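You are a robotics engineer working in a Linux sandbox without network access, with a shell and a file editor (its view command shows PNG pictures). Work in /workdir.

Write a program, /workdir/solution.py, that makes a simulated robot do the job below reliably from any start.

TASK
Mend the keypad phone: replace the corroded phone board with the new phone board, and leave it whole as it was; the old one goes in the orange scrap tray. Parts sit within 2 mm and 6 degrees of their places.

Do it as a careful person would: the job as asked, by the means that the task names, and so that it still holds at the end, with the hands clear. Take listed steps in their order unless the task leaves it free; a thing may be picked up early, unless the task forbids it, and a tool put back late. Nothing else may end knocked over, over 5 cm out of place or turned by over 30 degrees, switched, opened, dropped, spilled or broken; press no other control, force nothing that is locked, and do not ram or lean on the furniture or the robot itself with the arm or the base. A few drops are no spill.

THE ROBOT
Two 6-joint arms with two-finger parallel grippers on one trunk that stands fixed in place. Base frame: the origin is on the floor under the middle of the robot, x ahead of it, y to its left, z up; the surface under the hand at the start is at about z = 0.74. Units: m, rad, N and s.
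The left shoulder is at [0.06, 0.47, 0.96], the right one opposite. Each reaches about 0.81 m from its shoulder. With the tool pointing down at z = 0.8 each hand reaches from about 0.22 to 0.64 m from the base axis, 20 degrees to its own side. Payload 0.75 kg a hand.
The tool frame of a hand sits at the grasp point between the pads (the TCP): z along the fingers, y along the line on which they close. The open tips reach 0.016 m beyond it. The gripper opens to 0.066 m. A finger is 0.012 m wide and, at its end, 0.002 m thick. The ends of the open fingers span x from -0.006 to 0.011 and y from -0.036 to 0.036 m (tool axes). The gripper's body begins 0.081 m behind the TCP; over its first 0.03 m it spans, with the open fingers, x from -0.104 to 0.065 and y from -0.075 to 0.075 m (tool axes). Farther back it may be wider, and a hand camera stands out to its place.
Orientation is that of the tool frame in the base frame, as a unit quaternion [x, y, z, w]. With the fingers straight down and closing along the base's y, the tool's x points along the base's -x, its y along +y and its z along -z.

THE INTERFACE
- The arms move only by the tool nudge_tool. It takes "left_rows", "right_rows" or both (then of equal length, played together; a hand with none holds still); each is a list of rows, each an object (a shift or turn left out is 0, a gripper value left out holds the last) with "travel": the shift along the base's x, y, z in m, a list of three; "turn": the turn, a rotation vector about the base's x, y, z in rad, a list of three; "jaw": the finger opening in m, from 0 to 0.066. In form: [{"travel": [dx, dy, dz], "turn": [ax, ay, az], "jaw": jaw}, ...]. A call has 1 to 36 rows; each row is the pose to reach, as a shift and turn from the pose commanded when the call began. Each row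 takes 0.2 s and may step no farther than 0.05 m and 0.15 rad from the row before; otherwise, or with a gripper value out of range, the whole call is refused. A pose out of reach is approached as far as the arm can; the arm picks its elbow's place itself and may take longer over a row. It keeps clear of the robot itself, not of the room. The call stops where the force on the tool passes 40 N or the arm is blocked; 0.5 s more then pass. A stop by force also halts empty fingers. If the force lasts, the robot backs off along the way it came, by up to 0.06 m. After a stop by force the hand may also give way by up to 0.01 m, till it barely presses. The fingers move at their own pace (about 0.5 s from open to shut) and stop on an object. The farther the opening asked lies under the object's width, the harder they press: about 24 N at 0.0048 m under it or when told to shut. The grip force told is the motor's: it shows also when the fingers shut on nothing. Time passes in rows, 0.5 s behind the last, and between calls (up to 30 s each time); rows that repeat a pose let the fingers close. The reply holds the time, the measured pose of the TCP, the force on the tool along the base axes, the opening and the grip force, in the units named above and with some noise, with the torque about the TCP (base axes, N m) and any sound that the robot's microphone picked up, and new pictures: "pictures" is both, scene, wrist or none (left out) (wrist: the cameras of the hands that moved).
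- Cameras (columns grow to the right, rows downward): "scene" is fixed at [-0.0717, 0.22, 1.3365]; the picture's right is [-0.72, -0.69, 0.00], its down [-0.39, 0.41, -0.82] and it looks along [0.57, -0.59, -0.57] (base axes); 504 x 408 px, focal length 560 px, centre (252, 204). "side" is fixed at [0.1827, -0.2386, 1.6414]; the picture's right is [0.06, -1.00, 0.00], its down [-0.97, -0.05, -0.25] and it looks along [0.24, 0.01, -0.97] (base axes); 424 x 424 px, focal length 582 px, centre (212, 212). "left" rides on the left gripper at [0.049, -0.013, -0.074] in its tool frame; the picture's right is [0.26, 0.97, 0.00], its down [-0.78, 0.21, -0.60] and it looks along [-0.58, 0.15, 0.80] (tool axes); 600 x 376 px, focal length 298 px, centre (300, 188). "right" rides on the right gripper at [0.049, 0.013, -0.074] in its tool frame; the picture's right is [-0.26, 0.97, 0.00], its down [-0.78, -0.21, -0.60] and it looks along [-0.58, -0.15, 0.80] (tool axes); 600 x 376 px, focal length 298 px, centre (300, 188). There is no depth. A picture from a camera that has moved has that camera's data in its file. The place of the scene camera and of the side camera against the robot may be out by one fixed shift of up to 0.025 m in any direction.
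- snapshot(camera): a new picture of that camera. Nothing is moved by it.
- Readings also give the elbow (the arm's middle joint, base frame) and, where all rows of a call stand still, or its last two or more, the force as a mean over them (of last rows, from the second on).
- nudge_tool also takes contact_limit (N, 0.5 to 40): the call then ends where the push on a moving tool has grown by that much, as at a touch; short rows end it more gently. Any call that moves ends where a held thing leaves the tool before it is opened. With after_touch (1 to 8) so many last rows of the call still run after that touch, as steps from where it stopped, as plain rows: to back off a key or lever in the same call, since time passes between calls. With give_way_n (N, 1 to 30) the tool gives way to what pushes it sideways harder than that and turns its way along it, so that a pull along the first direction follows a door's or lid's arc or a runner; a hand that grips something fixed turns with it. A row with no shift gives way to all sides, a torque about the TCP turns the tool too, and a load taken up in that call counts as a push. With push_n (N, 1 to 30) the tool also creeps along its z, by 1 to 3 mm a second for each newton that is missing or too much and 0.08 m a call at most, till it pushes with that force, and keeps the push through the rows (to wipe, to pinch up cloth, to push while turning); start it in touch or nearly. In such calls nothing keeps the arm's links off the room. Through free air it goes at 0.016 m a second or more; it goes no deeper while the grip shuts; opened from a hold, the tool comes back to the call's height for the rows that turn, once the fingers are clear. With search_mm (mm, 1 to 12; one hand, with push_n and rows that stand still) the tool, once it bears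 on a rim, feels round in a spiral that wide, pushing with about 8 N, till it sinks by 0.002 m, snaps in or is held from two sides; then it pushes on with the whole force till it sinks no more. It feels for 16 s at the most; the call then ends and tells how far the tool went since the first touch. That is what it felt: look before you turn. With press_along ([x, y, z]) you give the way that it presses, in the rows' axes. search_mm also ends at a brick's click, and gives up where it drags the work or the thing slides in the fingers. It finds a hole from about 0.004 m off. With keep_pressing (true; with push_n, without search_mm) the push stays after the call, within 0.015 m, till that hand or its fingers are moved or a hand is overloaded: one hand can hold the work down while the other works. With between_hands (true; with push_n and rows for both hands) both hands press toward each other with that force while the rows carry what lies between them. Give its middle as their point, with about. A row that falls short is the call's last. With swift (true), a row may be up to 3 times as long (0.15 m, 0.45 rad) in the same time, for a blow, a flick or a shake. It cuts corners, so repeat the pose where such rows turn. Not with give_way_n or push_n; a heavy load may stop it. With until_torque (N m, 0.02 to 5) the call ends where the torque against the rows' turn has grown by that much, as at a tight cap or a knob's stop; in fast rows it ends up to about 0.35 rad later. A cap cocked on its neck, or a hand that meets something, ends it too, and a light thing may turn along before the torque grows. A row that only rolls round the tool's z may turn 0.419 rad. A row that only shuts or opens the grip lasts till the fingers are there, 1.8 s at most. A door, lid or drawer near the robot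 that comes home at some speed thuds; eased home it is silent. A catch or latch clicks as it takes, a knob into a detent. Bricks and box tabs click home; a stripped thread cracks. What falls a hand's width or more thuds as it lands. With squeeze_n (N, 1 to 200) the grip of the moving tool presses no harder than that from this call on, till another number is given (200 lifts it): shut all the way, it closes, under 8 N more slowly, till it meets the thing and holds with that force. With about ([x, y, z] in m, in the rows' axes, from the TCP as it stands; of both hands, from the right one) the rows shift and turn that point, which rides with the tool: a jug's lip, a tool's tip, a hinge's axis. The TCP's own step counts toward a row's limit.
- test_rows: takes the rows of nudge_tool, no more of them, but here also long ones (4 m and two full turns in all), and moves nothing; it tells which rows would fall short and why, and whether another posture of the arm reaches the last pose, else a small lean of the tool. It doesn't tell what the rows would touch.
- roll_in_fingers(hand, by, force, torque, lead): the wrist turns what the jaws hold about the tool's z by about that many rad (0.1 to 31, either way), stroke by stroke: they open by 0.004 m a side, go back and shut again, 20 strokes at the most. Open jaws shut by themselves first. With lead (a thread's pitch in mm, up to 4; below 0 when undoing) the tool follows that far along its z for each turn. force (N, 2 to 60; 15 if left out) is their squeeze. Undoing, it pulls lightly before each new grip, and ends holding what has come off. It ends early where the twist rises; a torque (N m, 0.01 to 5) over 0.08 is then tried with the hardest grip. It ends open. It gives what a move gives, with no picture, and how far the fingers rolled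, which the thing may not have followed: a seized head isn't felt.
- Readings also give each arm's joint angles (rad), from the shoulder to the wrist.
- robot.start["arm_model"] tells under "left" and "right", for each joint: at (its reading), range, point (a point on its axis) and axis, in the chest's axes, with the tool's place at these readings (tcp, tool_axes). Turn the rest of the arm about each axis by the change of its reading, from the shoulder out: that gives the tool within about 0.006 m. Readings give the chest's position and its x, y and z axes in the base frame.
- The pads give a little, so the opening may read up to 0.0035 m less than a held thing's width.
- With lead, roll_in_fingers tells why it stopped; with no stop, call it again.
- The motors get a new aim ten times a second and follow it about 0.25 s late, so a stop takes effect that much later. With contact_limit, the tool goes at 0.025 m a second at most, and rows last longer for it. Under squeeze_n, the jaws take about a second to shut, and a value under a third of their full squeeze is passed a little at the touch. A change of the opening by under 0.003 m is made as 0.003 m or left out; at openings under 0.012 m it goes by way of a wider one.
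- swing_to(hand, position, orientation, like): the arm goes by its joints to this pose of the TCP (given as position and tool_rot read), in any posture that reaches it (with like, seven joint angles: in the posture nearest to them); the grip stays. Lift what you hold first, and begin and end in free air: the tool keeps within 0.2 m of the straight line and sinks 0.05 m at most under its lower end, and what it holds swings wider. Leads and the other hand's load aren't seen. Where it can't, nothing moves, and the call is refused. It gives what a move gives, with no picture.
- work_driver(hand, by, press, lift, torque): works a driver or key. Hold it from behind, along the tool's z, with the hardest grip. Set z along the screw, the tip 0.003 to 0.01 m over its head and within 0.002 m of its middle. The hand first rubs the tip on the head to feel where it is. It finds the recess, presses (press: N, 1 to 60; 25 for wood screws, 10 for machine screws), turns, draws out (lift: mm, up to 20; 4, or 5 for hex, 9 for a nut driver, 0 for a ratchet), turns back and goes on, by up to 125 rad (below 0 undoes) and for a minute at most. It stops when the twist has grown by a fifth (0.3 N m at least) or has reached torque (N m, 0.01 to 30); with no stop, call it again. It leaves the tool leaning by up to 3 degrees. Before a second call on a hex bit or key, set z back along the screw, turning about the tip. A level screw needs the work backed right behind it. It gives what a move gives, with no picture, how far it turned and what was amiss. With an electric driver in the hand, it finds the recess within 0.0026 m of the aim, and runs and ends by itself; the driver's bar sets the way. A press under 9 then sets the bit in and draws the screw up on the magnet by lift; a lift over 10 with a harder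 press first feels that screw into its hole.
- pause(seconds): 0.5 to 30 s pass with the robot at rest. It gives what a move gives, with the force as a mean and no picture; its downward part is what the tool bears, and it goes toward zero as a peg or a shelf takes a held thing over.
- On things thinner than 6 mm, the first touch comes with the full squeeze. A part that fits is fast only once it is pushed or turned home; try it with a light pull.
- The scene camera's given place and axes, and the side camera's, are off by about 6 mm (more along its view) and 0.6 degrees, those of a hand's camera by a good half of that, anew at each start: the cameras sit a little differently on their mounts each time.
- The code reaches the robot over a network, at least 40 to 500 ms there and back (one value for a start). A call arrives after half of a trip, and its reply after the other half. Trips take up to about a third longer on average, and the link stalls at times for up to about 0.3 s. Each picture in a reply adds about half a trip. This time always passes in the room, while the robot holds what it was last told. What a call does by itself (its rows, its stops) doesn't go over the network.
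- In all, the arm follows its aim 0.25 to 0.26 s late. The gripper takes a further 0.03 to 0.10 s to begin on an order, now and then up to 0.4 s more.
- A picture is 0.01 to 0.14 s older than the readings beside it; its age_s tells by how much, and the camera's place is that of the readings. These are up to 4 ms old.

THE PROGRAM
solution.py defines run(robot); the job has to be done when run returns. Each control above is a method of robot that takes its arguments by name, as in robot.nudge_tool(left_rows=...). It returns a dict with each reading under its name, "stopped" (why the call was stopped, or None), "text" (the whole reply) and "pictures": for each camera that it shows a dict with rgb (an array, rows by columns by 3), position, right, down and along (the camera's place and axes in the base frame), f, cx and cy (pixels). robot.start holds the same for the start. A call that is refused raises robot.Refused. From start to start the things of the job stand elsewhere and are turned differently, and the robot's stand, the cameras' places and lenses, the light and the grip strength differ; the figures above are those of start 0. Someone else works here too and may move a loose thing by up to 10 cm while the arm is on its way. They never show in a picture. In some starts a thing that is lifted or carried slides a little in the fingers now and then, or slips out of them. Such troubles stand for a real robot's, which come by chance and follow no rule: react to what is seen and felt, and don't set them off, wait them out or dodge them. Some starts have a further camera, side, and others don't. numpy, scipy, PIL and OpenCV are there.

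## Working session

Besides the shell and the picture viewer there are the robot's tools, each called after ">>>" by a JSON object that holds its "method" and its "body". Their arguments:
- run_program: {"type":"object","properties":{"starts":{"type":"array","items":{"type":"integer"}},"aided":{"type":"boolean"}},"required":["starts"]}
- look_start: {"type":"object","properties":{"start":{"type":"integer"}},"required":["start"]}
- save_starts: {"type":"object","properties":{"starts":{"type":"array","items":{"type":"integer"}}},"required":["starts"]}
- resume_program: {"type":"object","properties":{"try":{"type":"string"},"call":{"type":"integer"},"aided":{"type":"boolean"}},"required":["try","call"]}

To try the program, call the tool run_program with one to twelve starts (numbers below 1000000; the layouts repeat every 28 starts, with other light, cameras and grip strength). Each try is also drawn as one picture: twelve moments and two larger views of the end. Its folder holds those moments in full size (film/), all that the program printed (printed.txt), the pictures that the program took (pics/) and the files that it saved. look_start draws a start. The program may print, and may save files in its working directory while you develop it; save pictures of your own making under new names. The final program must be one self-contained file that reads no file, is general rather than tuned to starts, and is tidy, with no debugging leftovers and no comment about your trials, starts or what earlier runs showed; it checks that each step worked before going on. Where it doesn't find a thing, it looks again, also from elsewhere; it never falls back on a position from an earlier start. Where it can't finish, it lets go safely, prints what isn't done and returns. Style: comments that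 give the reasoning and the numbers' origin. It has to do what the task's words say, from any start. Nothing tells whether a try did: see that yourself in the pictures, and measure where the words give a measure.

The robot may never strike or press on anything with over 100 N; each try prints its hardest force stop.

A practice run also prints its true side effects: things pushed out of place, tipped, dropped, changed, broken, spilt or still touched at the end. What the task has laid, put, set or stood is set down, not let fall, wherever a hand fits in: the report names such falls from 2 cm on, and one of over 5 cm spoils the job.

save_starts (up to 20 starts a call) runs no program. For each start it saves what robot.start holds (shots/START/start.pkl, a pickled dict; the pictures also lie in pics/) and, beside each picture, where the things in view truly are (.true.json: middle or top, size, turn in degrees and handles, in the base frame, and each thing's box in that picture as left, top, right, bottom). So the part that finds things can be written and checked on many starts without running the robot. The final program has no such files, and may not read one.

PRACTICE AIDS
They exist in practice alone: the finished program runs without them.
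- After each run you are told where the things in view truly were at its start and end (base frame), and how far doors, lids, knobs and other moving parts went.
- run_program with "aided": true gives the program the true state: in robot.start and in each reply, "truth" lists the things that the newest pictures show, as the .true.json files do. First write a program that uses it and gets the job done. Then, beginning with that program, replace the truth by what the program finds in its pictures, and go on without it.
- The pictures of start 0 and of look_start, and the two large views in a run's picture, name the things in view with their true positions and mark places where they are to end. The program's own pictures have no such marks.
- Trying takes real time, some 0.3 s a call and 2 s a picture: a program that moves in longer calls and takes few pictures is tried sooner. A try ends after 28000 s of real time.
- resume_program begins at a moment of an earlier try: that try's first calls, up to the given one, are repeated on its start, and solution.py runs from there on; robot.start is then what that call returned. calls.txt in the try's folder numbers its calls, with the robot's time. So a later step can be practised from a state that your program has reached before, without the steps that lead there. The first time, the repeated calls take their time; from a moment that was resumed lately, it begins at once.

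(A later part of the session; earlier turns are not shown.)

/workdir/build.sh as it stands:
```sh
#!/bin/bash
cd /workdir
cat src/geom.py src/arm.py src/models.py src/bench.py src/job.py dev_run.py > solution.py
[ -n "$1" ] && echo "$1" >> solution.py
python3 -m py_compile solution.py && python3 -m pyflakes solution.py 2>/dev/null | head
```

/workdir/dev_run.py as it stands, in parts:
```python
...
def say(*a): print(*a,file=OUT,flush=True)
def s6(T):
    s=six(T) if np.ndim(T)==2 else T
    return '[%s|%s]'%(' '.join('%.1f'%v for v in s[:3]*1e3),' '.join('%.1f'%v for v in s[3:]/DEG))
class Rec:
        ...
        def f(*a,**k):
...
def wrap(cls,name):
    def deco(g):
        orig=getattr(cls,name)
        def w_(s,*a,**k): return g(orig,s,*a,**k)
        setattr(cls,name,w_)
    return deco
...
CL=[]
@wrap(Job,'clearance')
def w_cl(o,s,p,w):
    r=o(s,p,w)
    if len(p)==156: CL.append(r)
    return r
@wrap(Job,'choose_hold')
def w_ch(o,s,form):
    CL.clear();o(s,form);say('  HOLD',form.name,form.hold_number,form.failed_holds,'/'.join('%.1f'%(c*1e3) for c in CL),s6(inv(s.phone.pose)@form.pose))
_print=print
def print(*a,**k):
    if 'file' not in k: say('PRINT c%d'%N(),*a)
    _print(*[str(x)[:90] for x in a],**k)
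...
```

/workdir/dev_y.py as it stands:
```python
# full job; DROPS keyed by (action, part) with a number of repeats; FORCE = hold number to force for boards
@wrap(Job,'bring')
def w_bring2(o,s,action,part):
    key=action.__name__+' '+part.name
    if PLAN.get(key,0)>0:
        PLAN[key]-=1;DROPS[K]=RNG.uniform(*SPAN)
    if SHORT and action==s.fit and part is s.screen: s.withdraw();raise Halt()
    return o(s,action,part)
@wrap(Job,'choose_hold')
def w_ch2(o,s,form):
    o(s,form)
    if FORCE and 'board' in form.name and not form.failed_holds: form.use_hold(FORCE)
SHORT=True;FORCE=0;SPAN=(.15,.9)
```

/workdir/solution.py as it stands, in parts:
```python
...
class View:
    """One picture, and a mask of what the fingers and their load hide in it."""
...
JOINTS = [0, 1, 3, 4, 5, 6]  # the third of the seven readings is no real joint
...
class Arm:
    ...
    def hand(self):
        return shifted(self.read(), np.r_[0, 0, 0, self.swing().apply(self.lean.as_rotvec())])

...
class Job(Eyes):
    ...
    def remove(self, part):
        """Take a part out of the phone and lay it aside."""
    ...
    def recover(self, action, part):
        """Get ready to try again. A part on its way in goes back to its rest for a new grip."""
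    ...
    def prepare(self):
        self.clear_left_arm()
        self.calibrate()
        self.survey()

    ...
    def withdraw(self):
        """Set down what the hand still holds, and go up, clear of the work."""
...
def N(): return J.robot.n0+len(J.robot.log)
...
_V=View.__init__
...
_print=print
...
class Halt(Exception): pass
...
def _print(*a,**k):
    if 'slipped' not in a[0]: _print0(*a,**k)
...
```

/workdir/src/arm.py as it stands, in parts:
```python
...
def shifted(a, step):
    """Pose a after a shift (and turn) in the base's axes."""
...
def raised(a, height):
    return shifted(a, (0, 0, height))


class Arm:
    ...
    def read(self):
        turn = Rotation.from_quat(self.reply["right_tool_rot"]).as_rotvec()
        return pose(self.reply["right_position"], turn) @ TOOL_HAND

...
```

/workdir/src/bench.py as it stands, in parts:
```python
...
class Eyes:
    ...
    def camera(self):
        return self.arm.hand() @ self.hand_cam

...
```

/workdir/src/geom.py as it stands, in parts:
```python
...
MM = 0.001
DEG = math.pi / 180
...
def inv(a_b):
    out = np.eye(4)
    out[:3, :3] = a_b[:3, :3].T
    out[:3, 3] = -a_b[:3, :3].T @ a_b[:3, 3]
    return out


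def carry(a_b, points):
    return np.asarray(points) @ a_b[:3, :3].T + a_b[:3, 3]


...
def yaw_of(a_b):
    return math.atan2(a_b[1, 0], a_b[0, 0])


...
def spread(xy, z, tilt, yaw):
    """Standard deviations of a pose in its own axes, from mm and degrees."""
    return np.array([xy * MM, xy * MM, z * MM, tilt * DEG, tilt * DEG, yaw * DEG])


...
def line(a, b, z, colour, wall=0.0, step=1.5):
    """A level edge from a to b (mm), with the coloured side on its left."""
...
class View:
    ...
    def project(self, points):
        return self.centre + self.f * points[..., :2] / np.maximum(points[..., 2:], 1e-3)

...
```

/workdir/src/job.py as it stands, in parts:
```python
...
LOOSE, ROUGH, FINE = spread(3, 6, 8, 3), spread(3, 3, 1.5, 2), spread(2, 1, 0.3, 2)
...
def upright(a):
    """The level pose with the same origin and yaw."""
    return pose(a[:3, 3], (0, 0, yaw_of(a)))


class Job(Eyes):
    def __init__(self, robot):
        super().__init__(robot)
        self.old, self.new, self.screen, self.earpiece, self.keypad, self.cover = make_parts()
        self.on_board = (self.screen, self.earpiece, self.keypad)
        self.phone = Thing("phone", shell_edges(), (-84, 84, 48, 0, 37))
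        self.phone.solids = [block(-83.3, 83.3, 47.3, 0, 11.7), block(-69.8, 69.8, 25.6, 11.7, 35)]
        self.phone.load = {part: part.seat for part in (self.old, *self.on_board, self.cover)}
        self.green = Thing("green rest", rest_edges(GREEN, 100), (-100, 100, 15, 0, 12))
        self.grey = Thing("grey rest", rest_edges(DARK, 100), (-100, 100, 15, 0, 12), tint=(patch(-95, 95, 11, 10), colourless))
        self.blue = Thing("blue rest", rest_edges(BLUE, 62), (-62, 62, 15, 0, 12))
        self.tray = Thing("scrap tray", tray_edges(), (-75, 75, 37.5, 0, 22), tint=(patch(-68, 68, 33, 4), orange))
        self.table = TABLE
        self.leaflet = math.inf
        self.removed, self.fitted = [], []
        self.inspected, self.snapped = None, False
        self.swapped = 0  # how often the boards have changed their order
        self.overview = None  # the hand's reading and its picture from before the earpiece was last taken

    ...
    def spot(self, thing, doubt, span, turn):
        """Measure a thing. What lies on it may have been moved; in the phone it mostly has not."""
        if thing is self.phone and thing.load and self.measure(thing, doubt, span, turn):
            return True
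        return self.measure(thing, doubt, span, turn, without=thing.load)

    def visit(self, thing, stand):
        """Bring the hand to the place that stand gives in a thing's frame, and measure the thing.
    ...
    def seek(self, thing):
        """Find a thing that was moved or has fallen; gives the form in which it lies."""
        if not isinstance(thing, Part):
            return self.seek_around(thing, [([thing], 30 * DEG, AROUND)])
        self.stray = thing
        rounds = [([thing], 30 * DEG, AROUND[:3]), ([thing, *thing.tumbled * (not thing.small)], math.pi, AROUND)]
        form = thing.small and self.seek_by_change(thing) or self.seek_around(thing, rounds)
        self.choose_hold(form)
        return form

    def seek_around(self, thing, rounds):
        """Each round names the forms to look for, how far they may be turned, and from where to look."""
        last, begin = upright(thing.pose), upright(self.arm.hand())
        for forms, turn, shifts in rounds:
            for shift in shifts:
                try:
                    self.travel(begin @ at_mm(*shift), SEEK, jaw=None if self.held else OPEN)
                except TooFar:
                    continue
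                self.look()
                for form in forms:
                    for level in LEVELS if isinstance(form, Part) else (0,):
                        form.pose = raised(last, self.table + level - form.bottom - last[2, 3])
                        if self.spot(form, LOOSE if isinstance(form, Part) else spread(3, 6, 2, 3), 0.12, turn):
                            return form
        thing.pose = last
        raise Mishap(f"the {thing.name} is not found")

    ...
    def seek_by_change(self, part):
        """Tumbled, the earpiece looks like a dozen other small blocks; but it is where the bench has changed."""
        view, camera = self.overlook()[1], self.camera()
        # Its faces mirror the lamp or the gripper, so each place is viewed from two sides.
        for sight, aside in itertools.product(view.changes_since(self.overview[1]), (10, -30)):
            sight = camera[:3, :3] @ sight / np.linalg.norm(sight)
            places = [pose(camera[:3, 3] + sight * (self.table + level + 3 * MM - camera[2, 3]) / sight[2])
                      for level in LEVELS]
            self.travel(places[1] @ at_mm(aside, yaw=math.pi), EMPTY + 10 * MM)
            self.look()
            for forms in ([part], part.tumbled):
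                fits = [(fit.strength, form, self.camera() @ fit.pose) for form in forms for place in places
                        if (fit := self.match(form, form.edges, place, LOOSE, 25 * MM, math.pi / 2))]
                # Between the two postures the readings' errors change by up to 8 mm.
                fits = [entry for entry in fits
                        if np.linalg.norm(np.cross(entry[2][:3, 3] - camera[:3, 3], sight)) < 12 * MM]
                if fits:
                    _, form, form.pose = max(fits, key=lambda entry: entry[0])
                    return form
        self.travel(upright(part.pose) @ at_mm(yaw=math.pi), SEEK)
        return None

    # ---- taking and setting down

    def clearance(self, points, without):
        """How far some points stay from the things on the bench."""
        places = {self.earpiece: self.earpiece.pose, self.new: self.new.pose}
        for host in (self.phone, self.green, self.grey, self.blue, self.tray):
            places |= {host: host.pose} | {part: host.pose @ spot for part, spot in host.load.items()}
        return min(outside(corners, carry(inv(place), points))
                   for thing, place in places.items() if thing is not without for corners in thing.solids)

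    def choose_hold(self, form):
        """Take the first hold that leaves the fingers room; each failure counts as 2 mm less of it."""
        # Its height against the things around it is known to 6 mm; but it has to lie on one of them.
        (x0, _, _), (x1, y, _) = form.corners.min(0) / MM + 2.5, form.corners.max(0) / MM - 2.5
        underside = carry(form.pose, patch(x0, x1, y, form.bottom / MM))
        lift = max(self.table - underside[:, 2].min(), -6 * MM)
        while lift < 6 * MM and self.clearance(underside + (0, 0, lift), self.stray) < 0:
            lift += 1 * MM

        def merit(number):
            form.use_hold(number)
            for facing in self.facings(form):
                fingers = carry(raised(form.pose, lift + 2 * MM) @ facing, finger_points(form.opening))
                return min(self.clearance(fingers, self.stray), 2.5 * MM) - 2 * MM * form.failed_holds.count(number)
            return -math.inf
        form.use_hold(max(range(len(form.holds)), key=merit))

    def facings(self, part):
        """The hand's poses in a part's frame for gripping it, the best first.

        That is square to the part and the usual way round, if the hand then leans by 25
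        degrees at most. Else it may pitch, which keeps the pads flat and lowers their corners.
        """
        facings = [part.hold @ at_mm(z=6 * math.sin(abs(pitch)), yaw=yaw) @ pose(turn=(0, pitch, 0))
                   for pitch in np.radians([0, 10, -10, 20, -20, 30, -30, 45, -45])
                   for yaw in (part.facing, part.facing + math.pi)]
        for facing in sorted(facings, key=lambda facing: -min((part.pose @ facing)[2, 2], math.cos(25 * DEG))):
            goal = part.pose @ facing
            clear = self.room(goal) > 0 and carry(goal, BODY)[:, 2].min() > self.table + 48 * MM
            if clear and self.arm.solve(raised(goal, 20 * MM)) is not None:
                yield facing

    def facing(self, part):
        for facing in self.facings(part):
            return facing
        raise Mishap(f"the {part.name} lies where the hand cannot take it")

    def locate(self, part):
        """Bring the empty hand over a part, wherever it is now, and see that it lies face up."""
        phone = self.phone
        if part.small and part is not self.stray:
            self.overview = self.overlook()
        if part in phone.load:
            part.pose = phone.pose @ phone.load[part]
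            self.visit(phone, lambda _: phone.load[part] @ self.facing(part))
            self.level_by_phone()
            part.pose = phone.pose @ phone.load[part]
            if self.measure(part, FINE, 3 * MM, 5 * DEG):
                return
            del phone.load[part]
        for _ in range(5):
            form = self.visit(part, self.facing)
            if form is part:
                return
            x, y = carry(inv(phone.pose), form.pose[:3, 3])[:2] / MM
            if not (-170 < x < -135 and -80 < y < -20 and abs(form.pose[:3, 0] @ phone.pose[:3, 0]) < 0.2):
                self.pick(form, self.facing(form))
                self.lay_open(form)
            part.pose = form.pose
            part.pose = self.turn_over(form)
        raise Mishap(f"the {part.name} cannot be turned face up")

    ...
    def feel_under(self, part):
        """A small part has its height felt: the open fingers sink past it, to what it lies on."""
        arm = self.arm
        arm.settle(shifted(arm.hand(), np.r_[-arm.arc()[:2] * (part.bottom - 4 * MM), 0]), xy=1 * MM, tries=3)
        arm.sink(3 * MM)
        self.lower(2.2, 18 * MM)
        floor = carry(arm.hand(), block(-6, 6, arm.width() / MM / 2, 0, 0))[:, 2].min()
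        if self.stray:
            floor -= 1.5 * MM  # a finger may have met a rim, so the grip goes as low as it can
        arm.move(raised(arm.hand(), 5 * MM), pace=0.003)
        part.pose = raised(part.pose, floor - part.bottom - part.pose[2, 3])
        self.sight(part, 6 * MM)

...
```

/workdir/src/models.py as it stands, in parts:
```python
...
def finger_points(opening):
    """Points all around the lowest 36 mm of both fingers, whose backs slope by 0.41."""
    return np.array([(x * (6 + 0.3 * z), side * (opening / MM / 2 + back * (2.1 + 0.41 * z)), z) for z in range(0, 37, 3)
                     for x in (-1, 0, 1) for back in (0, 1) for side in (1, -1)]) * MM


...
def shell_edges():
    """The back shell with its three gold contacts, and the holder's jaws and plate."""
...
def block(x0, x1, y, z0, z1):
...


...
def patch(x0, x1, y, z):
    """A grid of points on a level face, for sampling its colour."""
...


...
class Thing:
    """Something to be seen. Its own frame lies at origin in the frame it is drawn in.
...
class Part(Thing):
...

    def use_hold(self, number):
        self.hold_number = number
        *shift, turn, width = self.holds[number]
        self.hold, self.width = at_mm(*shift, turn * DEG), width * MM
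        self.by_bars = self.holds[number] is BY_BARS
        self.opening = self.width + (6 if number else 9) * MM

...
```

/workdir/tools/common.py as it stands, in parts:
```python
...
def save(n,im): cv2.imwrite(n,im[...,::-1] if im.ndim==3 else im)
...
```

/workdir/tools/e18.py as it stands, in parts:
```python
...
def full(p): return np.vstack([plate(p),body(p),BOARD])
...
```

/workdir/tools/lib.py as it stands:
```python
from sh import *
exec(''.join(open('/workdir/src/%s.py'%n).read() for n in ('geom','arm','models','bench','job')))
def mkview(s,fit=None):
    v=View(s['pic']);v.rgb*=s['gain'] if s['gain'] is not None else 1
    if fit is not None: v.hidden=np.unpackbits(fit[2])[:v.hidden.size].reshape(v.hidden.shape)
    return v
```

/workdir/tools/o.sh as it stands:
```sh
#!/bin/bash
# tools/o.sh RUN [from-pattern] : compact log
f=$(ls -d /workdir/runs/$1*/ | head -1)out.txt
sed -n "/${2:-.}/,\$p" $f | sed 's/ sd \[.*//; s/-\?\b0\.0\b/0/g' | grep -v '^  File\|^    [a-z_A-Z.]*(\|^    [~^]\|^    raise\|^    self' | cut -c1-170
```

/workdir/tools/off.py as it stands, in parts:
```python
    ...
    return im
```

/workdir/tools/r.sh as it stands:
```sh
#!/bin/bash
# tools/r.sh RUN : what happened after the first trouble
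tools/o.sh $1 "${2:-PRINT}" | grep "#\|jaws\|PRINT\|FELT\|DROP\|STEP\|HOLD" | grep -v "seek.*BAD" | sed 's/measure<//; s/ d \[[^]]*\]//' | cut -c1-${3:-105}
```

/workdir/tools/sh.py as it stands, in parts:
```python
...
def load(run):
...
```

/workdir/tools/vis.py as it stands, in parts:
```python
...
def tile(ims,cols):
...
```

View /workdir/view/a.png

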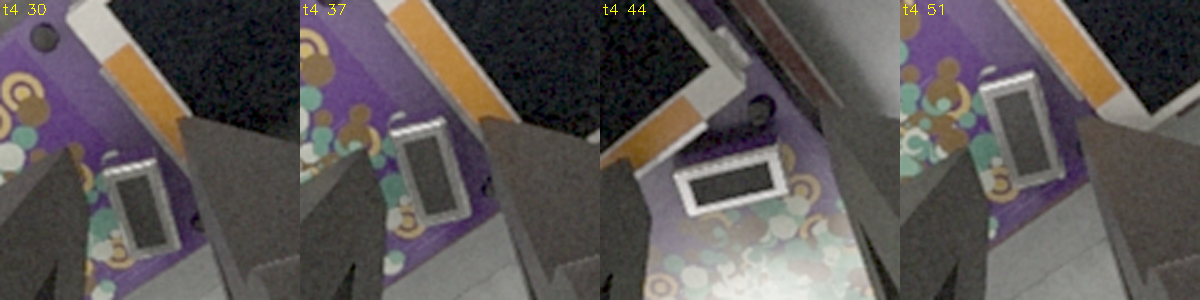

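```bash
cd /workdir && for s in 7 9; do echo == $s; awk '/DRILL/{buf=""} {buf=buf"\n"$0} END{print buf}' runs/049_start$s/out.txt | grep "PRINT\|HOLD\|FELT\|spot<visit\|close_on" | sed 's/measure<//; s/ d \[[^]]*\]//; s/sd \[.*//; s/-\?\b0\.0\b/0/g' | cut -c1-100 | head -22; done; echo == 17;  awk '/DRILL earpiece 1/{p=1} /DRILL earpiece 2/{p=0} p' runs/049_start17/out.txt | grep "PRINT\|HOLD" | sed 's/-\?\b0\.0\b/0/g' | cut -c1-100
```

```text
== 7
PRINT a move was dropped for practice
PRINT c321 the earpiece has slipped out of the fingers
  HOLD earpiece 0 [] -10.5/-10.6/-10.6/-10.6 [41.6 5.7 14.2|0.1 0.2 0]
  #60 c348 spot<visit earpiece 46 0.96  hand [-7.1 2.0 68.2|0.1 -0.1 -1.9] 
PRINT c351 a move was stopped in row 2 (right hand): the force on the tool changed by as much as was
  HOLD earpiece 2 [0] -1.4/-1.5/-1.5/-1.5 [30.6 24.0 40.0|0.2 0.1 88.8]
  #73 c388 spot<visit earpiece 41 0.85 BAD hand [-3.7 -12.6 11.0|-0.1 -0.1 -90.1] 
  HOLD standing earpiece 3 [] -5.7/-4.6/-4.6/-3.0 [65.3 51.5 -2.7|0.1 0.2 -17.2]
  #81 c410 spot<visit standing earpiece 50 0.62 BAD hand [16.7 -10.0 80.3|26.0 -21.9 96.2] 
  HOLD earpiece 2 [0] -3.4/-3.6/-3.6/-3.6 [-79.1 -93.1 2.1|0.2 0.1 77.1]
  #90 c440 spot<visit earpiece 42 0.88 BAD hand [-2.8 -3.4 69.7|0.3 0.4 -101.1] 
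  HOLD earpiece 3 [0] -3.7/1.4/-3.6/5.3 [-24.6 -115.1 13.8|0.2 0.1 92.2]
  #100 c477 spot<visit earpiece 40 0.83 BAD hand [-16.5 -6.6 79.1|-0.4 -0.1 91.5] 
  HOLD earpiece 1 [0] 12.0/12.0/11.9/12.0 [-25.8 -99.8 35.5|0.1 0.2 0.8]
  #112 c515 spot<visit earpiece 45 0.94  hand [-0.2 -3.9 37.2|0.2 0.1 -89.3] 
PRINT c535 the hand meets nothing where it should
  HOLD earpiece 1 [0] 11.7/11.6/11.6/11.6 [-24.2 -105.0 35.1|0.1 0.2 -0.5]
  #123 c569 spot<visit earpiece 47 0.98  hand [2.8 -7.4 38.6|0.2 0 89.3] 
  FELT -9.1 earpiece
  #127 c604 sight<close_on earpiece 35 0.73 BAD hand [-1.4 0.2 0.7|-0.1 0.4 89.7] 
PRINT c604 the earpiece is not seen under the fingers
  HOLD earpiece 2 [0] -3.6/-0.5/3.7/-3.6 [-25.9 -102.0 18.0|0 0.2 -82.2]
== 9
PRINT a move was dropped for practice
PRINT c740 the earpiece has slipped out of the fingers
  HOLD earpiece 0 [] -11.0/-11.0/-11.0/-11.0 [-33.4 -1.0 5.9|0 0.1 -0.1]
  #114 c770 spot<visit earpiece 44 0.92  hand [-3.7 0.1 67.7|0 0 -9.4] 
PRINT c772 the earpiece is not seen under the fingers
  HOLD earpiece 3 [] -3.8/-3.8/-3.8/-3.7 [-31.3 -107.9 4.5|0 0.1 -4.4]
  #125 c806 spot<visit earpiece 38 0.79 BAD hand [12.8 -2.3 71.1|-0.1 0 91.6] 
  HOLD earpiece 0 [] -2.8/-5.7/-5.6/-5.8 [-42.8 -33.4 9.2|0 0.1 91.2]
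  #128 c821 spot<visit earpiece 48 1.00  hand [-4.1 -2.0 56.5|-0.2 0.2 -0.3] 
PRINT c824 a move was stopped in row 3 (right hand): the force on the tool changed by as much as was
  HOLD earpiece 0 [0] -2.7/-5.5/-5.4/-5.6 [-41.2 -33.5 14.3|0 0.1 91.1]
  #132 c843 spot<visit earpiece 48 1.00  hand [-2.8 -2.3 53.5|-0.2 0.5 179.3] 
PRINT c846 a move was stopped in row 5 (right hand): the force on the tool changed by as much as was
  HOLD earpiece 0 [0, 0] -4.7/-9.3/-9.3/-9.3 [-43.4 -34.6 7.9|-0.1 0 -89.1]
  #136 c865 spot<visit earpiece 48 1.00  hand [0.3 -2.7 56.9|0.2 0.2 179.4] 
PRINT c868 a move was stopped in row 5 (right hand): the force on the tool changed by as much as was
  HOLD earpiece 3 [0, 0, 0] -4.7/-9.3/-9.3/-9.3 [-43.1 -34.7 8.0|-0.1 0 -88.8]
  #140 c884 spot<visit earpiece 48 1.00  hand [-3.3 -8.2 56.3|-0.2 -0.2 89.9] 
PRINT c887 a move was stopped in row 4 (right hand): the force on the tool changed by as much as was
  HOLD earpiece 1 [0, 0, 0, 3] -1.3/-5.4/-5.5/-5.3 [-40.7 -35.2 15.1|-0.1 0 -88.7]
  #144 c900 spot<visit earpiece 48 1.00  hand [-0.9 0.7 54.6|-0.1 0.1 90.0] 
PRINT c903 a move was stopped in row 4 (right hand): the force on the tool changed by as much as was
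== 17
PRINT a move was dropped for practice
PRINT c264 the earpiece has slipped out of the fingers
  HOLD standing earpiece 0 [] -3.4/-4.1/-4.1/-4.1 [-90.2 -87.0 1.9|0 -0.2 89.4]
PRINT c321 the standing earpiece is not seen under the fingers
  HOLD earpiece 3 [] -3.0/-3.0/-2.9/-0.3 [-91.4 -79.8 1.5|0.2 0 -99.7]
  HOLD earpiece 0 [] 8.6/8.7/8.8/8.6 [-40.8 -101.6 32.0|0.2 0 -97.1]
PRINT c391 the earpiece is not seen under the fingers
  HOLD earpiece 2 [] -2.9/-3.0/-2.9/-3.0 [-89.4 -79.9 4.5|0 -0.2 86.1]
PRINT c438 the fingers did not close on the earpiece
  HOLD standing earpiece 0 [] -5.0/-5.5/-5.5/-5.5 [-88.4 -88.7 5.8|0.2 0 -86.7]
PRINT c488 the hand meets nothing where it should
  HOLD earpiece 0 [2] -2.9/-3.0/-3.0/-3.0 [-88.9 -77.9 3.3|0 -0.2 88.5]
PRINT c542 the hand meets nothing where it should
  HOLD standing earpiece 1 [] 0.5/5.2/2.1/6.0 [-41.0 -66.8 -6.0|0.1 -0.1 -0.2]
  HOLD earpiece 2 [2] -3.0/-3.0/-0.5/-3.0 [-91.6 -78.5 0.9|0 -0.2 79.7]
```

```bash
cd /workdir && awk '/DRILL/{buf=""} {buf=buf"\n"$0} END{print buf}' runs/049_start7/out.txt | grep "#" | head -150 | awk '{print $1,$3,$4,$5,$6,$7}' | sed 's/<seek<visit//; s/seek_by_change/sbc/' | awk '{k=$1" "$2; if(k!=l){printf "\n%s:",k; l=k}; printf " %s %s %s;",substr($3,1,1),($3=="earpiece")?$5:$6,($3=="earpiece")?$6:""}' | cut -c1-200 | head -12;  cd tools; python3 - <<'E'
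from off import *
ims=[]
for run,idx in (('049_start7',(51,52,53,54)),('049_start17',(34,35,36,37))):
    S=load(run)
    print([(i,S[i]['tag'][5:18],S[i]['call']) for i in range(idx[0]-2,idx[-1]+2)])
    for i in idx:
        s=S[i];im=np.array(s['pic']['rgb']);ims.append(cv2.resize(im[0:280,130:470],None,fx=.9,fy=.9));cv2.putText(ims[-1],run[-2:]+' %d'%i,(2,14),0,.5,(255,255,0))
save('/workdir/view/a.png',tile(ims,4))
E
```

```text
#53 sbc: e 0.65 BAD; e 0.88 BAD; e 0.88 BAD; o 0.56 ; o 0.61 ; o 0.79 ; t 0.60 ; t 0.61 ; t 0.88 ; s 0.70 ; s 0.76 ; s 0.91 ;
#54 sbc: e 0.26 BAD; e 0.32 BAD; e 0.73 BAD; o 0.65 ; o 1.00 ; o 0.97 ; t 0.90 ; t 0.91 ; t 0.97 ; s 0.78 ; s 0.56 ; s 1.00 ;
#55 sbc: e 0.85 BAD; e 0.85 BAD; e 0.83 BAD; o 0.71 ; o 0.81 ; o 0.79 ; t 0.88 ; t 0.88 ; t 0.90 ; s 0.97 ; s 0.97 ; s 0.96 ;
#56 sbc: e 0.85 BAD; e 0.85 BAD; e 0.89 BAD; o 0.70 ; o 0.72 ; o 0.97 ; t 0.74 ; t 0.76 ; t 0.80 ; s 0.91 ; s 0.99 ; s 0.96 ;
#57 sbc: e 0.81 BAD; e 0.81 BAD; e 0.75 BAD; o 0.86 ; o 0.89 ; o 0.84 ; t 0.85 ; t 0.91 ; t 0.86 ; s 0.96 ; s 0.99 ; s 0.95 ;
#58 sbc: e 0.65 BAD; e 0.81 BAD; e 0.77 BAD; o 0.75 ; o 0.78 ; o 0.78 ; t 0.84 ; t 0.85 ; t 0.85 ; s 0.94 ; s 0.95 ; s 0.93 ;
#59 measure<spot<seek_around: e 0.85 BAD; e 0.94 d;
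#60 measure<spot<visit: e 0.96 d;
#61 measure<sight<grip: e 0.90 d;
#63 sbc: e 0.62 BAD; e 0.85 BAD; e 0.88 BAD; o 0.57 ; o 0.65 ; o 0.76 ; t 0.60 ; t 0.59 ; t 0.86 ; s 0.71 ; s 0.66 ; s 0.96 ;
#64 sbc: e 0.31 BAD; e 0.38 BAD; e 0.81 BAD; o 1.00 ; o 1.00 ; o 0.97 ; t 1.00 ; t 1.00 ; t 1.00 ; s 0.47 ; s 0.90 ; s 1.00 ;
[(49, 'sight<feel_un', 302), (50, 'sight<close_o', 312), (51, 'drill', 316), (52, 'overlook<seek', 328), (53, 'seek_by_chang', 331), (54, 'seek_by_chang', 333), (55, 'seek_by_chang', 335)]
[(32, 'sight<close_o', 207), (33, 'remove<drill', 212), (34, 'lay_aside<rem', 225), (35, 'overlook<loca', 233), (36, 'visit<locate', 236), (37, 'sight<grip', 238), (38, 'sight<feel_un', 246)]
```

View /workdir/view/a.png

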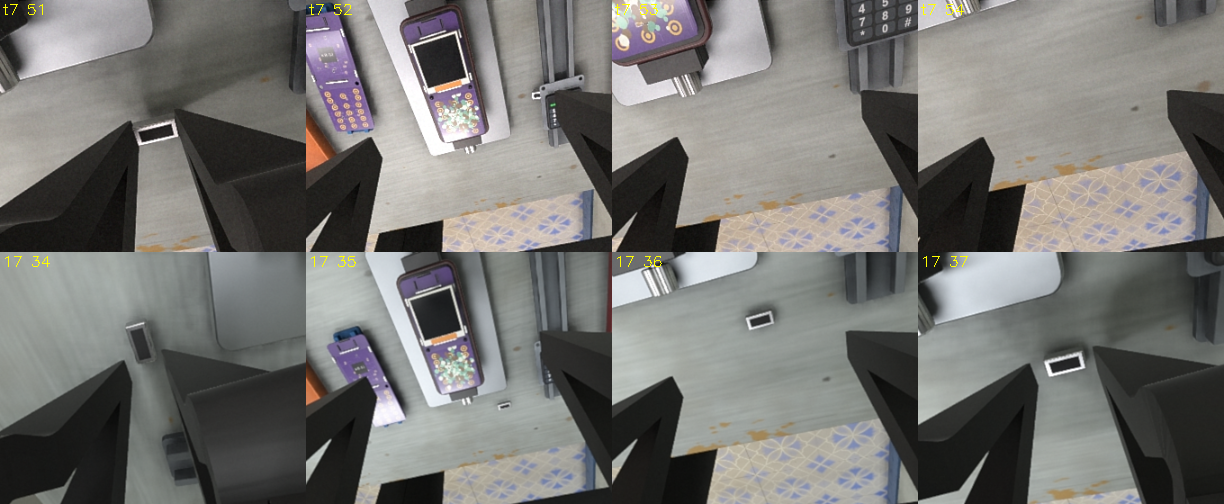

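```bash
cd /workdir/tools && python3 - <<'E'
from off import *
ims=[]
S=load('049_start23')
ph=Thing("phone", shell_edges(), (-84, 84, 48, 0, 37))
def wire(im,v,T,c,sc):
    p=(v.project(carry(T,c))*sc).astype(int)
    for a in range(8):
        for b in (1,2,4):
            if a&b==0: cv2.line(im,tuple(p[a].tolist()),tuple(p[a|b].tolist()),(0,255,0),1)
for run,i in (('049_start23',1),('049_start23',12),('049_start23',19)):
    S=load(run);s=S[i];f=[f for f in s['fits'] if len(f[0])>330][0];v=mkview(s);sc=3
    im=cv2.resize(np.array(s['pic']['rgb']),None,fx=sc,fy=sc,interpolation=cv2.INTER_CUBIC)
    for c in (block(-88,-69.8,4.5,16,25),block(-69.8,69.8,14.9,11.7,32)): wire(im,v,f[1],c,sc)
    c=(v.project(carry(f[1],[(-.075,0,.02)]))[0]*sc).astype(int);print(s['tag'],c)
    ims.append(cv2.getRectSubPix(im,(330,300),tuple(map(float,c))))
save('/workdir/view/a.png',tile(ims,3))
E
```

```text
look<look_from<calibrate [1269    6]
look<sight<grip [772 -96]
look<sight<grip [1040  842]
```

View /workdir/view/a.png

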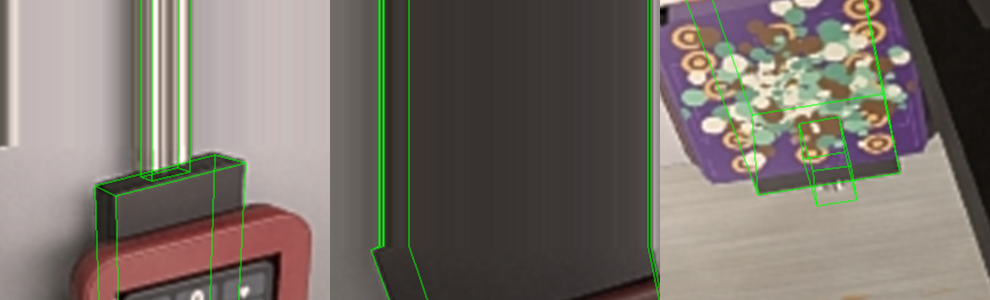

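```bash
cd /workdir && python3 - <<'E'
def sub(f,a,b):
    s=open(f).read();assert s.count(a)==1,(f,a,s.count(a));open(f,'w').write(s.replace(a,b))
J='src/job.py'
sub(J,'''        self.phone.solids = [block(-83.3, 83.3, 47.3, 0, 11.7), block(-69.8, 69.8, 25.6, 11.7, 35)]
''','''        self.phone.solids = [block(-83.3, 83.3, 47.3, 0, 11.7), block(-59.5, 59.5, 25.6, 0, 35),  # plate, shell
                             block(-69.8, 69.8, 14.9, 0, 32), block(-88, 0, 4.5, 0, 25)]  # jaws, screw
''')
sub(J,'''                        if self.spot(form, LOOSE if isinstance(form, Part) else spread(3, 6, 2, 3), 0.12, turn):
                            return form
''','''                        if not self.spot(form, LOOSE if isinstance(form, Part) else spread(3, 6, 2, 3), 0.12, turn):
                            continue
                        # Keys and rails have dark stripes like the earpiece's grille; the bare table has none.
                        if not form.small or self.land(form) < 3 * MM:
                            return form
''')
sub(J,'''                    _, form, form.pose = max(fits, key=lambda entry: entry[0])
                    return form
''','''                    _, form, form.pose = max(fits, key=lambda entry: entry[0])
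                    self.spot(self.phone, FINE, 5 * MM, 2 * DEG)
                    self.land(form)
                    return form
''')
sub(J,'''    # ---- taking and setting down
''','''    def land(self, form):
        """A small part lies on the first thing that the line of sight meets behind it; gives that thing's height."""
        eye, top = self.camera()[:3, 3], carry(form.pose, (0, 0, form.top))
        sight = (top - eye) / (top[2] - eye[2])
        levels = np.arange(48, 0, -0.5) * MM
        level = next((z for z in levels if self.clearance(eye + sight * (self.table + z - eye[2]), self.stray) < 0), 0)
        form.pose = shifted(form.pose, sight * (self.table + level + form.top - form.bottom - top[2]))
        return level

    # ---- taking and setting down
''')
old=open(J).read()
a=old.index('    def choose_hold(self, form):');b=old.index('    def facings(self, part):')
new='''    def choose_hold(self, form):
        """Take the first hold and facing that leave the fingers room, and the camera a view of a small part.

        Each failure of a hold counts as 2 mm less room, and each step down the list of facings as 0.15 mm.
        """
        # Its height against the things around it is known to 6 mm; but it has to lie on one of them.
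        (x0, _, _), (x1, y, _) = form.corners.min(0) / MM + 2.5, form.corners.max(0) / MM - 2.5
        underside = carry(form.pose, patch(x0, x1, y, form.bottom / MM))
        lift = 0 if form.small else max(self.table - underside[:, 2].min(), -6 * MM)
        while not form.small and lift < 6 * MM and self.clearance(underside + (0, 0, lift), self.stray) < 0:
            lift += 1 * MM
        options = []
        for number in range(len(form.holds)):
            form.use_hold(number)
            for rank, facing in enumerate(self.facings(form)):
                points = carry(facing, finger_points(form.opening))
                if form.small:
                    points = np.r_[points, np.linspace((0, 0, form.top), (facing @ self.hand_cam)[:3, 3], 30)]
                room = self.clearance(carry(raised(form.pose, lift + 2 * MM), points), self.stray)
                merit = min(room / MM, 2.5) - 2 * form.failed_holds.count(number) - 0.15 * rank
                options.append((merit, number, facing))
        _, number, facing = max(options, key=lambda option: option[0], default=(0, 0, None))
        form.use_hold(number, facing)

'''
open(J,'w').write(old[:a]+new+old[b:])
sub(J,'''    def facing(self, part):
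        for facing''','''    def facing(self, part):
        if part.chosen_facing is not None:
            return part.chosen_facing
        for facing''')
sub(J,'floor -= 1.5 * MM  #','floor -= 2.3 * MM  #')
M='src/models.py'
sub(M,'''    def use_hold(self, number):
        self.hold_number = number
''','''    def use_hold(self, number, facing=None):
        self.hold_number, self.chosen_facing = number, facing
''')
s=open('dev_run.py').read()
a=s.index("@wrap(Job,'clearance')");b=s.index("_print=print")
s=s[:a]+'''@wrap(Job,'clearance')
def w_cl(o,s,p,w):
    r=o(s,p,w)
    if len(p) in(156,186): CL.append(r)
    return r
@wrap(Job,'choose_hold')
def w_ch(o,s,form):
    CL.clear();o(s,form);f=form.chosen_facing
    say('  HOLD',form.name,form.hold_number,form.failed_holds,'first %.1f best %.1f'%(CL[0]*1e3,max(CL)*1e3) if CL else '',s6(inv(s.phone.pose)@form.pose),'' if f is None else 'yaw %.0f lean %.0f'%(yaw_of(f)/DEG,math.acos(min(f[2,2],1))/DEG))
'''+s[b:]
open('dev_run.py','w').write(s)
E
grep -n "use_hold\|forget_holds\|chosen_facing" src/*.py dev_x.py dev_y.py | cut -c1-140
```

```text
src/job.py:253:            form.use_hold(number)
src/job.py:262:        form.use_hold(number, facing)
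src/job.py:280:        if part.chosen_facing is not None:
src/job.py:281:            return part.chosen_facing
src/job.py:420:        part.forget_holds()
src/job.py:464:        form.use_hold(0)
src/job.py:723:            part.forget_holds()
src/models.py:213:        self.forget_holds()
src/models.py:215:    def use_hold(self, number, facing=None):
src/models.py:216:        self.hold_number, self.chosen_facing = number, facing
src/models.py:222:    def forget_holds(self):
src/models.py:225:        self.use_hold(0)
dev_y.py:12:    if FORCE and 'board' in form.name and not form.failed_holds: form.use_hold(FORCE)
```

```bash
cd /workdir && python3 - <<'E'
def sub(f,a,b):
    s=open(f).read();assert s.count(a)==1,(f,a,s.count(a));open(f,'w').write(s.replace(a,b))
sub('src/job.py','form = self.visit(part, self.facing)','form = self.visit(part, lambda form: upright(self.facing(form)))')
E
grep -h "CHECKPOINT 2\|DROP" runs/049_start{4,9,23}/out.txt; grep -n "PRINT c.*slipped" runs/049_start{4,9,23}/out.txt | cut -c1-70; grep -n "^1[34][0-9]\b" runs/049_start4/calls.txt | sed -n 8,14p | cut -c1-100
```

```text
CHECKPOINT 2 call 105
DROP earpiece 0.11907783257553388
CHECKPOINT 2 call 77
DROP earpiece 0.1400773845078348
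DROP earpiece 0.11950331488243772
DROP earpiece 0.027821972927490883
DROP earpiece 0.14160075917276616
DROP earpiece 0.09227129644581737
CHECKPOINT 2 call 109
DROP earpiece 0.11505793661514581
runs/049_start4/out.txt:111:PRINT c141 the earpiece has slipped out of
runs/049_start9/out.txt:104:PRINT c112 the earpiece has slipped out of
runs/049_start9/out.txt:240:PRINT c285 the earpiece has slipped out of
runs/049_start9/out.txt:326:PRINT c411 the earpiece has slipped out of
runs/049_start9/out.txt:408:PRINT c500 the earpiece has slipped out of
runs/049_start9/out.txt:566:PRINT c740 the earpiece has slipped out of
runs/049_start23/out.txt:114:PRINT c158 the earpiece has slipped out o
137:137 166.7 s nudge_tool
138:138 169.1 s nudge_tool
139:139 171.5 s nudge_tool
140:140 173.8 s nudge_tool
141:141 174.8 s nudge_tool
142:142 176.8 s nudge_tool
143:143 178.2 s nudge_tool
```

```bash
cd /workdir && cat dev_z.py | head -30
```

```text
def w_work(s):
    s.prepare();part=s.new;arm=s.arm;res=[]
    for hold,sq in CONF*2:
        part.holds[1]=hold;part.squeeze=sq;s.stray=None
        try:
            part.use_hold(1);s.visit(part,s.facing);part.use_hold(1);part.pinched=True;s.stray=part;place=upright(part.pose)
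            s.pick(part,s.facing(part));s.look();a=s.hand_part;w=arm.width();h=raised(arm.hand(),3*MM)
            for k in range(4): arm.move(shifted(h,(0.03*(-1)**k-.01,0,0)));arm.move(h@at_mm(yaw=.3*(-1)**k))
            arm.move(h);s.look();say('RESULT',hold[4],sq,'ok w %.1f %.1f'%(w*1e3,arm.width()*1e3),s6(inv(a)@s.hand_part),s6(inv(s.hand_part)))
            arm.move(raised(place@inv(s.hand_part),3*MM));arm.sink(3*MM);s.lower(2.2,30*MM);s.let_go()
        except Mishap as m:
            say('RESULT',hold[4],sq,str(m)[-50:]);s.held=None;arm.relax();arm.jaws(part.opening);s.travel(upright(arm.hand()))
    raise Halt()
Job.work=w_work
P=(3.95,0,3.9,90,2.2);B=(26.45,0,3.9,90,47)
CONF=[(B,8),(P,8),(B,24),(B,14),(P,4)]
```

```bash
cd /workdir && cat > dev_w.py <<'E'
# resume right after a practice drop: CASES = [(run, call, part name)]; recovers that part and stops
def restore(robot):
    global CASE
    import glob
    for CASE in CASES:
        run,call,name=CASE;d='/workdir/runs/%s/'%run;log=pickle.load(open(d+'log.pkl','rb'))
        if len(log)>=call and abs(log[call-1][2].get('clock',0)-robot.start['clock'])<.3: break
    else: raise Exception('no case')
    c=max((c for c in (pickle.load(open(f,'rb')) for f in glob.glob(d+'cp*.pkl')) if c['n']<=call),key=lambda c:c['n'])
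    c['n']=call;c['aim']=np.array(robot.start['right_joint angles'])[JOINTS];c['var']=np.full(6,1e-4)
    return c
def w_work(s):
    s.prepare();run,call,name=CASE;part=[p for p in (s.cover,s.keypad,s.earpiece,s.screen,s.old,s.new) if p.name==name][0]
    S=[x for x in pickle.load(open('/workdir/runs/%s/shots.pkl'%run,'rb')) if x['call']<call and x['tag'].startswith('look<overlook<locate')]
    if S: v=View.__new__(View);_V(v,S[-1]['pic']);v.rgb*=s.gain;s.overview=(S[-1]['read'],v)
    for h in (s.phone,s.grey,s.green): h.load.pop(part,None)
    part.pose=s.arm.hand();s.stray=part;notes=[]
    for f in range(7):
        try: s.recover(s.remove,part);s.remove(part);break
        except Mishap as m: say('PRINT c%d'%N(),m);notes.append(str(m)[-25:])
    else: notes.append('FAILED')
    _print(notes);s.withdraw();raise Halt()
Job.work=w_work
E
cat > case.sh <<'E'
#!/bin/bash
# ./case.sh "CASES=[(run,call,name)]" : then resume_program at that call (right after a drop)
cd /workdir; ./build.sh "$1"; cat dev_w.py >> solution.py; python3 -m py_compile solution.py
E
chmod +x case.sh
./case.sh "CASES=[('049_start4',141,'earpiece'),('049_start23',158,'earpiece'),('049_start9',740,'earpiece'),('049_start17',264,'earpiece'),('048_start4',293,'earpiece')]"
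```

```text
(no output)
```

>>> {"method": "resume_program", "body": {"try": "049_start4", "call": 141}}

```text
start 4: the program ran to its end; ended at 295 s after 109 calls; force stops 0; side effects: none; picture: runs/050_start4/film.png
truly, at the start (base frame, m): new phone board middle [0.418, -0.128, 0.755], turned -92.0 degrees; small phone screen middle [0.467, -0.245, 0.782], turned -90.0 degrees; black keypad middle [0.418, -0.245, 0.783], turned -90.0 degrees; red front cover middle [0.445, -0.245, 0.78], turned -90.0 degrees; scrap top [0.445, -0.05, 0.744], turned -90.0 degrees; woofer middle [0.315, 0.105, 0.756], turned -90.0 degrees; woofer middle [0.405, 0.105, 0.756], turned -90.0 degrees; orange scrap tray middle [0.445, -0.05, 0.751], turned -90.0 degrees; grey parts rest middle [0.43, -0.35, 0.746], turned -90.0 degrees; green parts rest middle [0.43, -0.425, 0.746], turned -90.0 degrees; blue board rest middle [0.417, -0.128, 0.746], turned -92.0 degrees; phone holder middle [0.445, -0.245, 0.762], turned -90.0 degrees; tweeter middle [0.49, 0.105, 0.752], turned -90.0 degrees; grey front panel middle [0.405, 0.197, 0.748], turned -90.0 degrees; phone leaflet middle [0.611, -0.217, 0.887], turned -90.0 degrees; brown speaker cabinet middle [0.405, 0.3, 0.771], turned -90.0 degrees
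truly, at the end (base frame, m): new phone board middle [0.418, -0.128, 0.755], turned -92.0 degrees; small phone screen middle [0.468, -0.245, 0.782], turned -89.0 degrees; earpiece middle [0.334, -0.284, 0.742], turned -89.0 degrees; black keypad middle [0.386, -0.348, 0.756], turned -90.0 degrees; red front cover middle [0.409, -0.425, 0.758], turned -90.0 degrees; corroded phone board middle [0.447, -0.245, 0.779], turned -90.0 degrees; scrap top [0.445, -0.05, 0.744], turned -90.0 degrees; phone holder middle [0.445, -0.245, 0.762], turned -90.0 degrees; grey parts rest middle [0.43, -0.35, 0.746], turned -90.0 degrees; green parts rest middle [0.43, -0.425, 0.746], turned -90.0 degrees; blue board rest middle [0.417, -0.128, 0.746], turned -92.0 degrees; woofer middle [0.315, 0.105, 0.756], turned -90.0 degrees; phone leaflet middle [0.611, -0.217, 0.887], turned -90.0 degrees; brown speaker cabinet middle [0.405, 0.3, 0.771], turned -90.0 degrees; grey front panel middle [0.405, 0.197, 0.748], turned -90.0 degrees; orange scrap tray middle [0.445, -0.05, 0.751], turned -90.0 degrees
[]
calls 250 pics 13 111s
```

>>> {"method": "resume_program", "body": {"try": "049_start23", "call": 158}}

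```text
start 23: the program ran to its end; ended at 1519 s after 588 calls; force stops 0; side effects: none; picture: runs/051_start23/film.png
truly, at the start (base frame, m): new phone board middle [0.419, -0.128, 0.755], turned -94.0 degrees; small phone screen middle [0.467, -0.245, 0.782], turned -90.0 degrees; black keypad middle [0.418, -0.245, 0.783], turned -90.0 degrees; red front cover middle [0.445, -0.245, 0.78], turned -90.0 degrees; scrap top [0.445, -0.05, 0.744], turned -90.0 degrees; woofer middle [0.315, 0.105, 0.756], turned -90.0 degrees; orange scrap tray middle [0.445, -0.05, 0.751], turned -90.0 degrees; woofer middle [0.405, 0.105, 0.756], turned -90.0 degrees; blue board rest middle [0.418, -0.128, 0.746], turned -94.0 degrees; green parts rest middle [0.43, -0.425, 0.746], turned -90.0 degrees; grey parts rest middle [0.43, -0.35, 0.746], turned -90.0 degrees; tweeter middle [0.49, 0.105, 0.752], turned -90.0 degrees; phone leaflet middle [0.625, -0.286, 0.887], turned -92.0 degrees; phone holder middle [0.445, -0.245, 0.762], turned -90.0 degrees; grey front panel middle [0.405, 0.197, 0.748], turned -90.0 degrees; brown speaker cabinet middle [0.405, 0.3, 0.771], turned -90.0 degrees
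truly, at the end (base frame, m): new phone board middle [0.419, -0.127, 0.755], turned -93.0 degrees; small phone screen middle [0.466, -0.245, 0.782], turned -90.0 degrees; black keypad middle [0.383, -0.35, 0.756], turned -90.0 degrees; red front cover middle [0.431, -0.425, 0.758], turned -90.0 degrees; corroded phone board middle [0.445, -0.245, 0.779], turned -90.0 degrees; scrap top [0.445, -0.05, 0.744], turned -90.0 degrees; blue board rest middle [0.418, -0.128, 0.746], turned -94.0 degrees; phone holder middle [0.445, -0.245, 0.762], turned -90.0 degrees; orange scrap tray middle [0.445, -0.05, 0.751], turned -90.0 degrees; phone leaflet middle [0.625, -0.286, 0.887], turned -92.0 degrees; grey parts rest middle [0.43, -0.35, 0.746], turned -90.0 degrees; woofer middle [0.315, 0.105, 0.756], turned -90.0 degrees; brown speaker cabinet middle [0.405, 0.3, 0.771], turned -90.0 degrees; grey front panel middle [0.405, 0.197, 0.748], turned -90.0 degrees; green parts rest middle [0.43, -0.425, 0.746], turned -90.0 degrees; woofer middle [0.405, 0.105, 0.756], turned -90.0 degrees
['the earpiece is not found', ' is not seen from near by', ' is not seen from near by', ' is not seen from near by', ' is not seen from near by', ' is not seen from near by', 'far along as the tool got', 'FAILED']
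calls 746 pics 135 636s
```

```bash
cd /workdir && tools/r.sh 050_start4 "restore\|jaws" 120 | head -14;  grep "#" runs/051_start23/out.txt | head -34 | sed 's/measure<//; s/<seek<visit//; s/sd \[.*//; s/-\?\b0\.0\b/0/g; s/ d \[[^]]*\]//' | grep -v "\(tipped\|standing\|overturned\).*BAD" | cut -c1-100 | head -16;  grep HOLD runs/051_start23/out.txt | head -5; cd tools; python3 ov.py 051_start23 3 0.66 0 1 2 3 4 5
```

```text
    jaws c143 [0.2 -0.1 -0.1|0 0 0] w 4.0 g 0.1 b 0
  #1 c151 seek_by_change<seek<visit earpiece 48 1.00  hand [7.0 3.3 63.1|0.1 0.1 21.4]
  #1 c151 seek_by_change<seek<visit earpiece 48 1.00  hand [2.5 2.9 50.6|0.1 0.1 21.6]
  #1 c151 seek_by_change<seek<visit earpiece 48 1.00  hand [-1.8 2.4 39.0|0.1 0.1 23.6]
  #1 c151 spot<seek_by_change phone 440 0.90  hand [-9.0 -6.1 80.8|-0.2 0.2 0.3]
  HOLD earpiece 0 [] first 1.1 best 4.6 [-7.8 -9.3 43.6|-0.4 0.1 -21.1] yaw 180 lean 10
  #2 c153 spot<visit earpiece 48 1.00  hand [-0.6 -0.5 28.4|0.7 0.9 1.7]
  #3 c155 sight<grip earpiece 48 1.00  hand [-7.7 1.4 39.3|-0.8 -9.8 0.4]
  #4 c157 sight<grip earpiece 48 1.00  hand [-2.5 0.5 8.4|0.2 -10.2 0.2]
  #5 c166 sight<feel_under earpiece 48 1.00  hand [-3.0 -0.7 5.8|-0.3 -9.6 0.4]
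  FELT -2.1 earpiece
  #6 c181 sight<close_on earpiece 48 1.00  hand [-1.4 0.3 1.2|0.5 -9.8 0.1]
  #7 c195 sight<close_on earpiece 48 1.00  hand [-1.1 0.3 1.5|0.4 -10.0 0.3]
  #8 c209 sight<close_on earpiece 48 1.00  hand [-0.4 -1.8 1.3|0.1 -10.0 -0.1]
  #1 c169 seek_by_change earpiece 48 1.00  hand [12.4 -2.7 78.1|0.1 -0.2 -2.2] 
  #1 c169 seek_by_change earpiece 48 1.00  hand [10.9 -2.3 73.8|0.1 -0.2 -2.2] 
  #1 c169 seek_by_change earpiece 47 0.98  hand [-0.1 0.1 41.1|0.1 -0.2 -2.1] 
  #1 c169 spot<seek_by_change phone 198 0.98  hand [-45.2 -31.8 79.7|0.6 0 0.5] 
  #2 c174 spot<visit earpiece 39 0.81 BAD hand [1.9 -15.2 58.2|0.3 -0.2 -95.0] 
  #4 c184 seek_by_change earpiece 48 1.00  hand [16.5 -2.0 78.1|0.1 -0.1 -2.0] 
  #4 c184 seek_by_change earpiece 47 0.98  hand [13.4 -1.2 69.7|0.1 -0.1 -2.0] 
  #4 c184 seek_by_change earpiece 47 0.98  hand [3.2 0.6 41.7|0.1 -0.1 -1.8] 
  #4 c184 spot<seek_by_change phone 242 0.96  hand [-41.3 -31.2 79.9|0.7 0.1 0.6] 
  #5 c189 spot<visit earpiece 36 0.75 BAD hand [-1.5 -6.4 58.9|0.2 -0.1 -90.8] 
  #7 c199 seek_by_change earpiece 47 0.98  hand [15.0 -6.4 75.9|0 -0.2 -7.1] 
  #7 c199 seek_by_change earpiece 48 1.00  hand [8.1 -3.6 55.5|0 -0.2 -2.2] 
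  #7 c199 seek_by_change earpiece 48 1.00  hand [2.1 -1.8 39.0|0 -0.2 -5.4] 
  #7 c199 spot<seek_by_change phone 252 0.98  hand [-41.5 -34.1 79.5|0.7 0 0.4] 
  #8 c204 spot<visit earpiece 37 0.77 BAD hand [-1.1 -20.8 42.9|0 -0.1 -89.9] 
  #10 c213 seek_by_change earpiece 40 0.83 BAD hand [-14.8 -4.1 86.3|-0.2 0.3 -0.9] 
  HOLD earpiece 3 [] first -12.4 best 4.6 [-53.7 -30.2 14.4|0.5 0.2 2.7] yaw -90 lean 20
  HOLD earpiece 3 [] first -12.6 best 4.4 [-53.7 -30.3 14.2|0.6 0.3 2.6] yaw -90 lean 20
  HOLD earpiece 3 [] first -12.6 best 3.6 [-53.7 -29.1 14.3|0.7 0.3 2.7] yaw -90 lean 20
  HOLD earpiece 3 [] first -12.6 best 4.4 [-53.7 -30.1 14.3|0.7 0.3 2.6] yaw -90 lean 20
  HOLD earpiece 3 [] first -12.8 best 4.2 [-53.8 -30.1 14.0|0.7 0.4 2.6] yaw -90 lean 20
```

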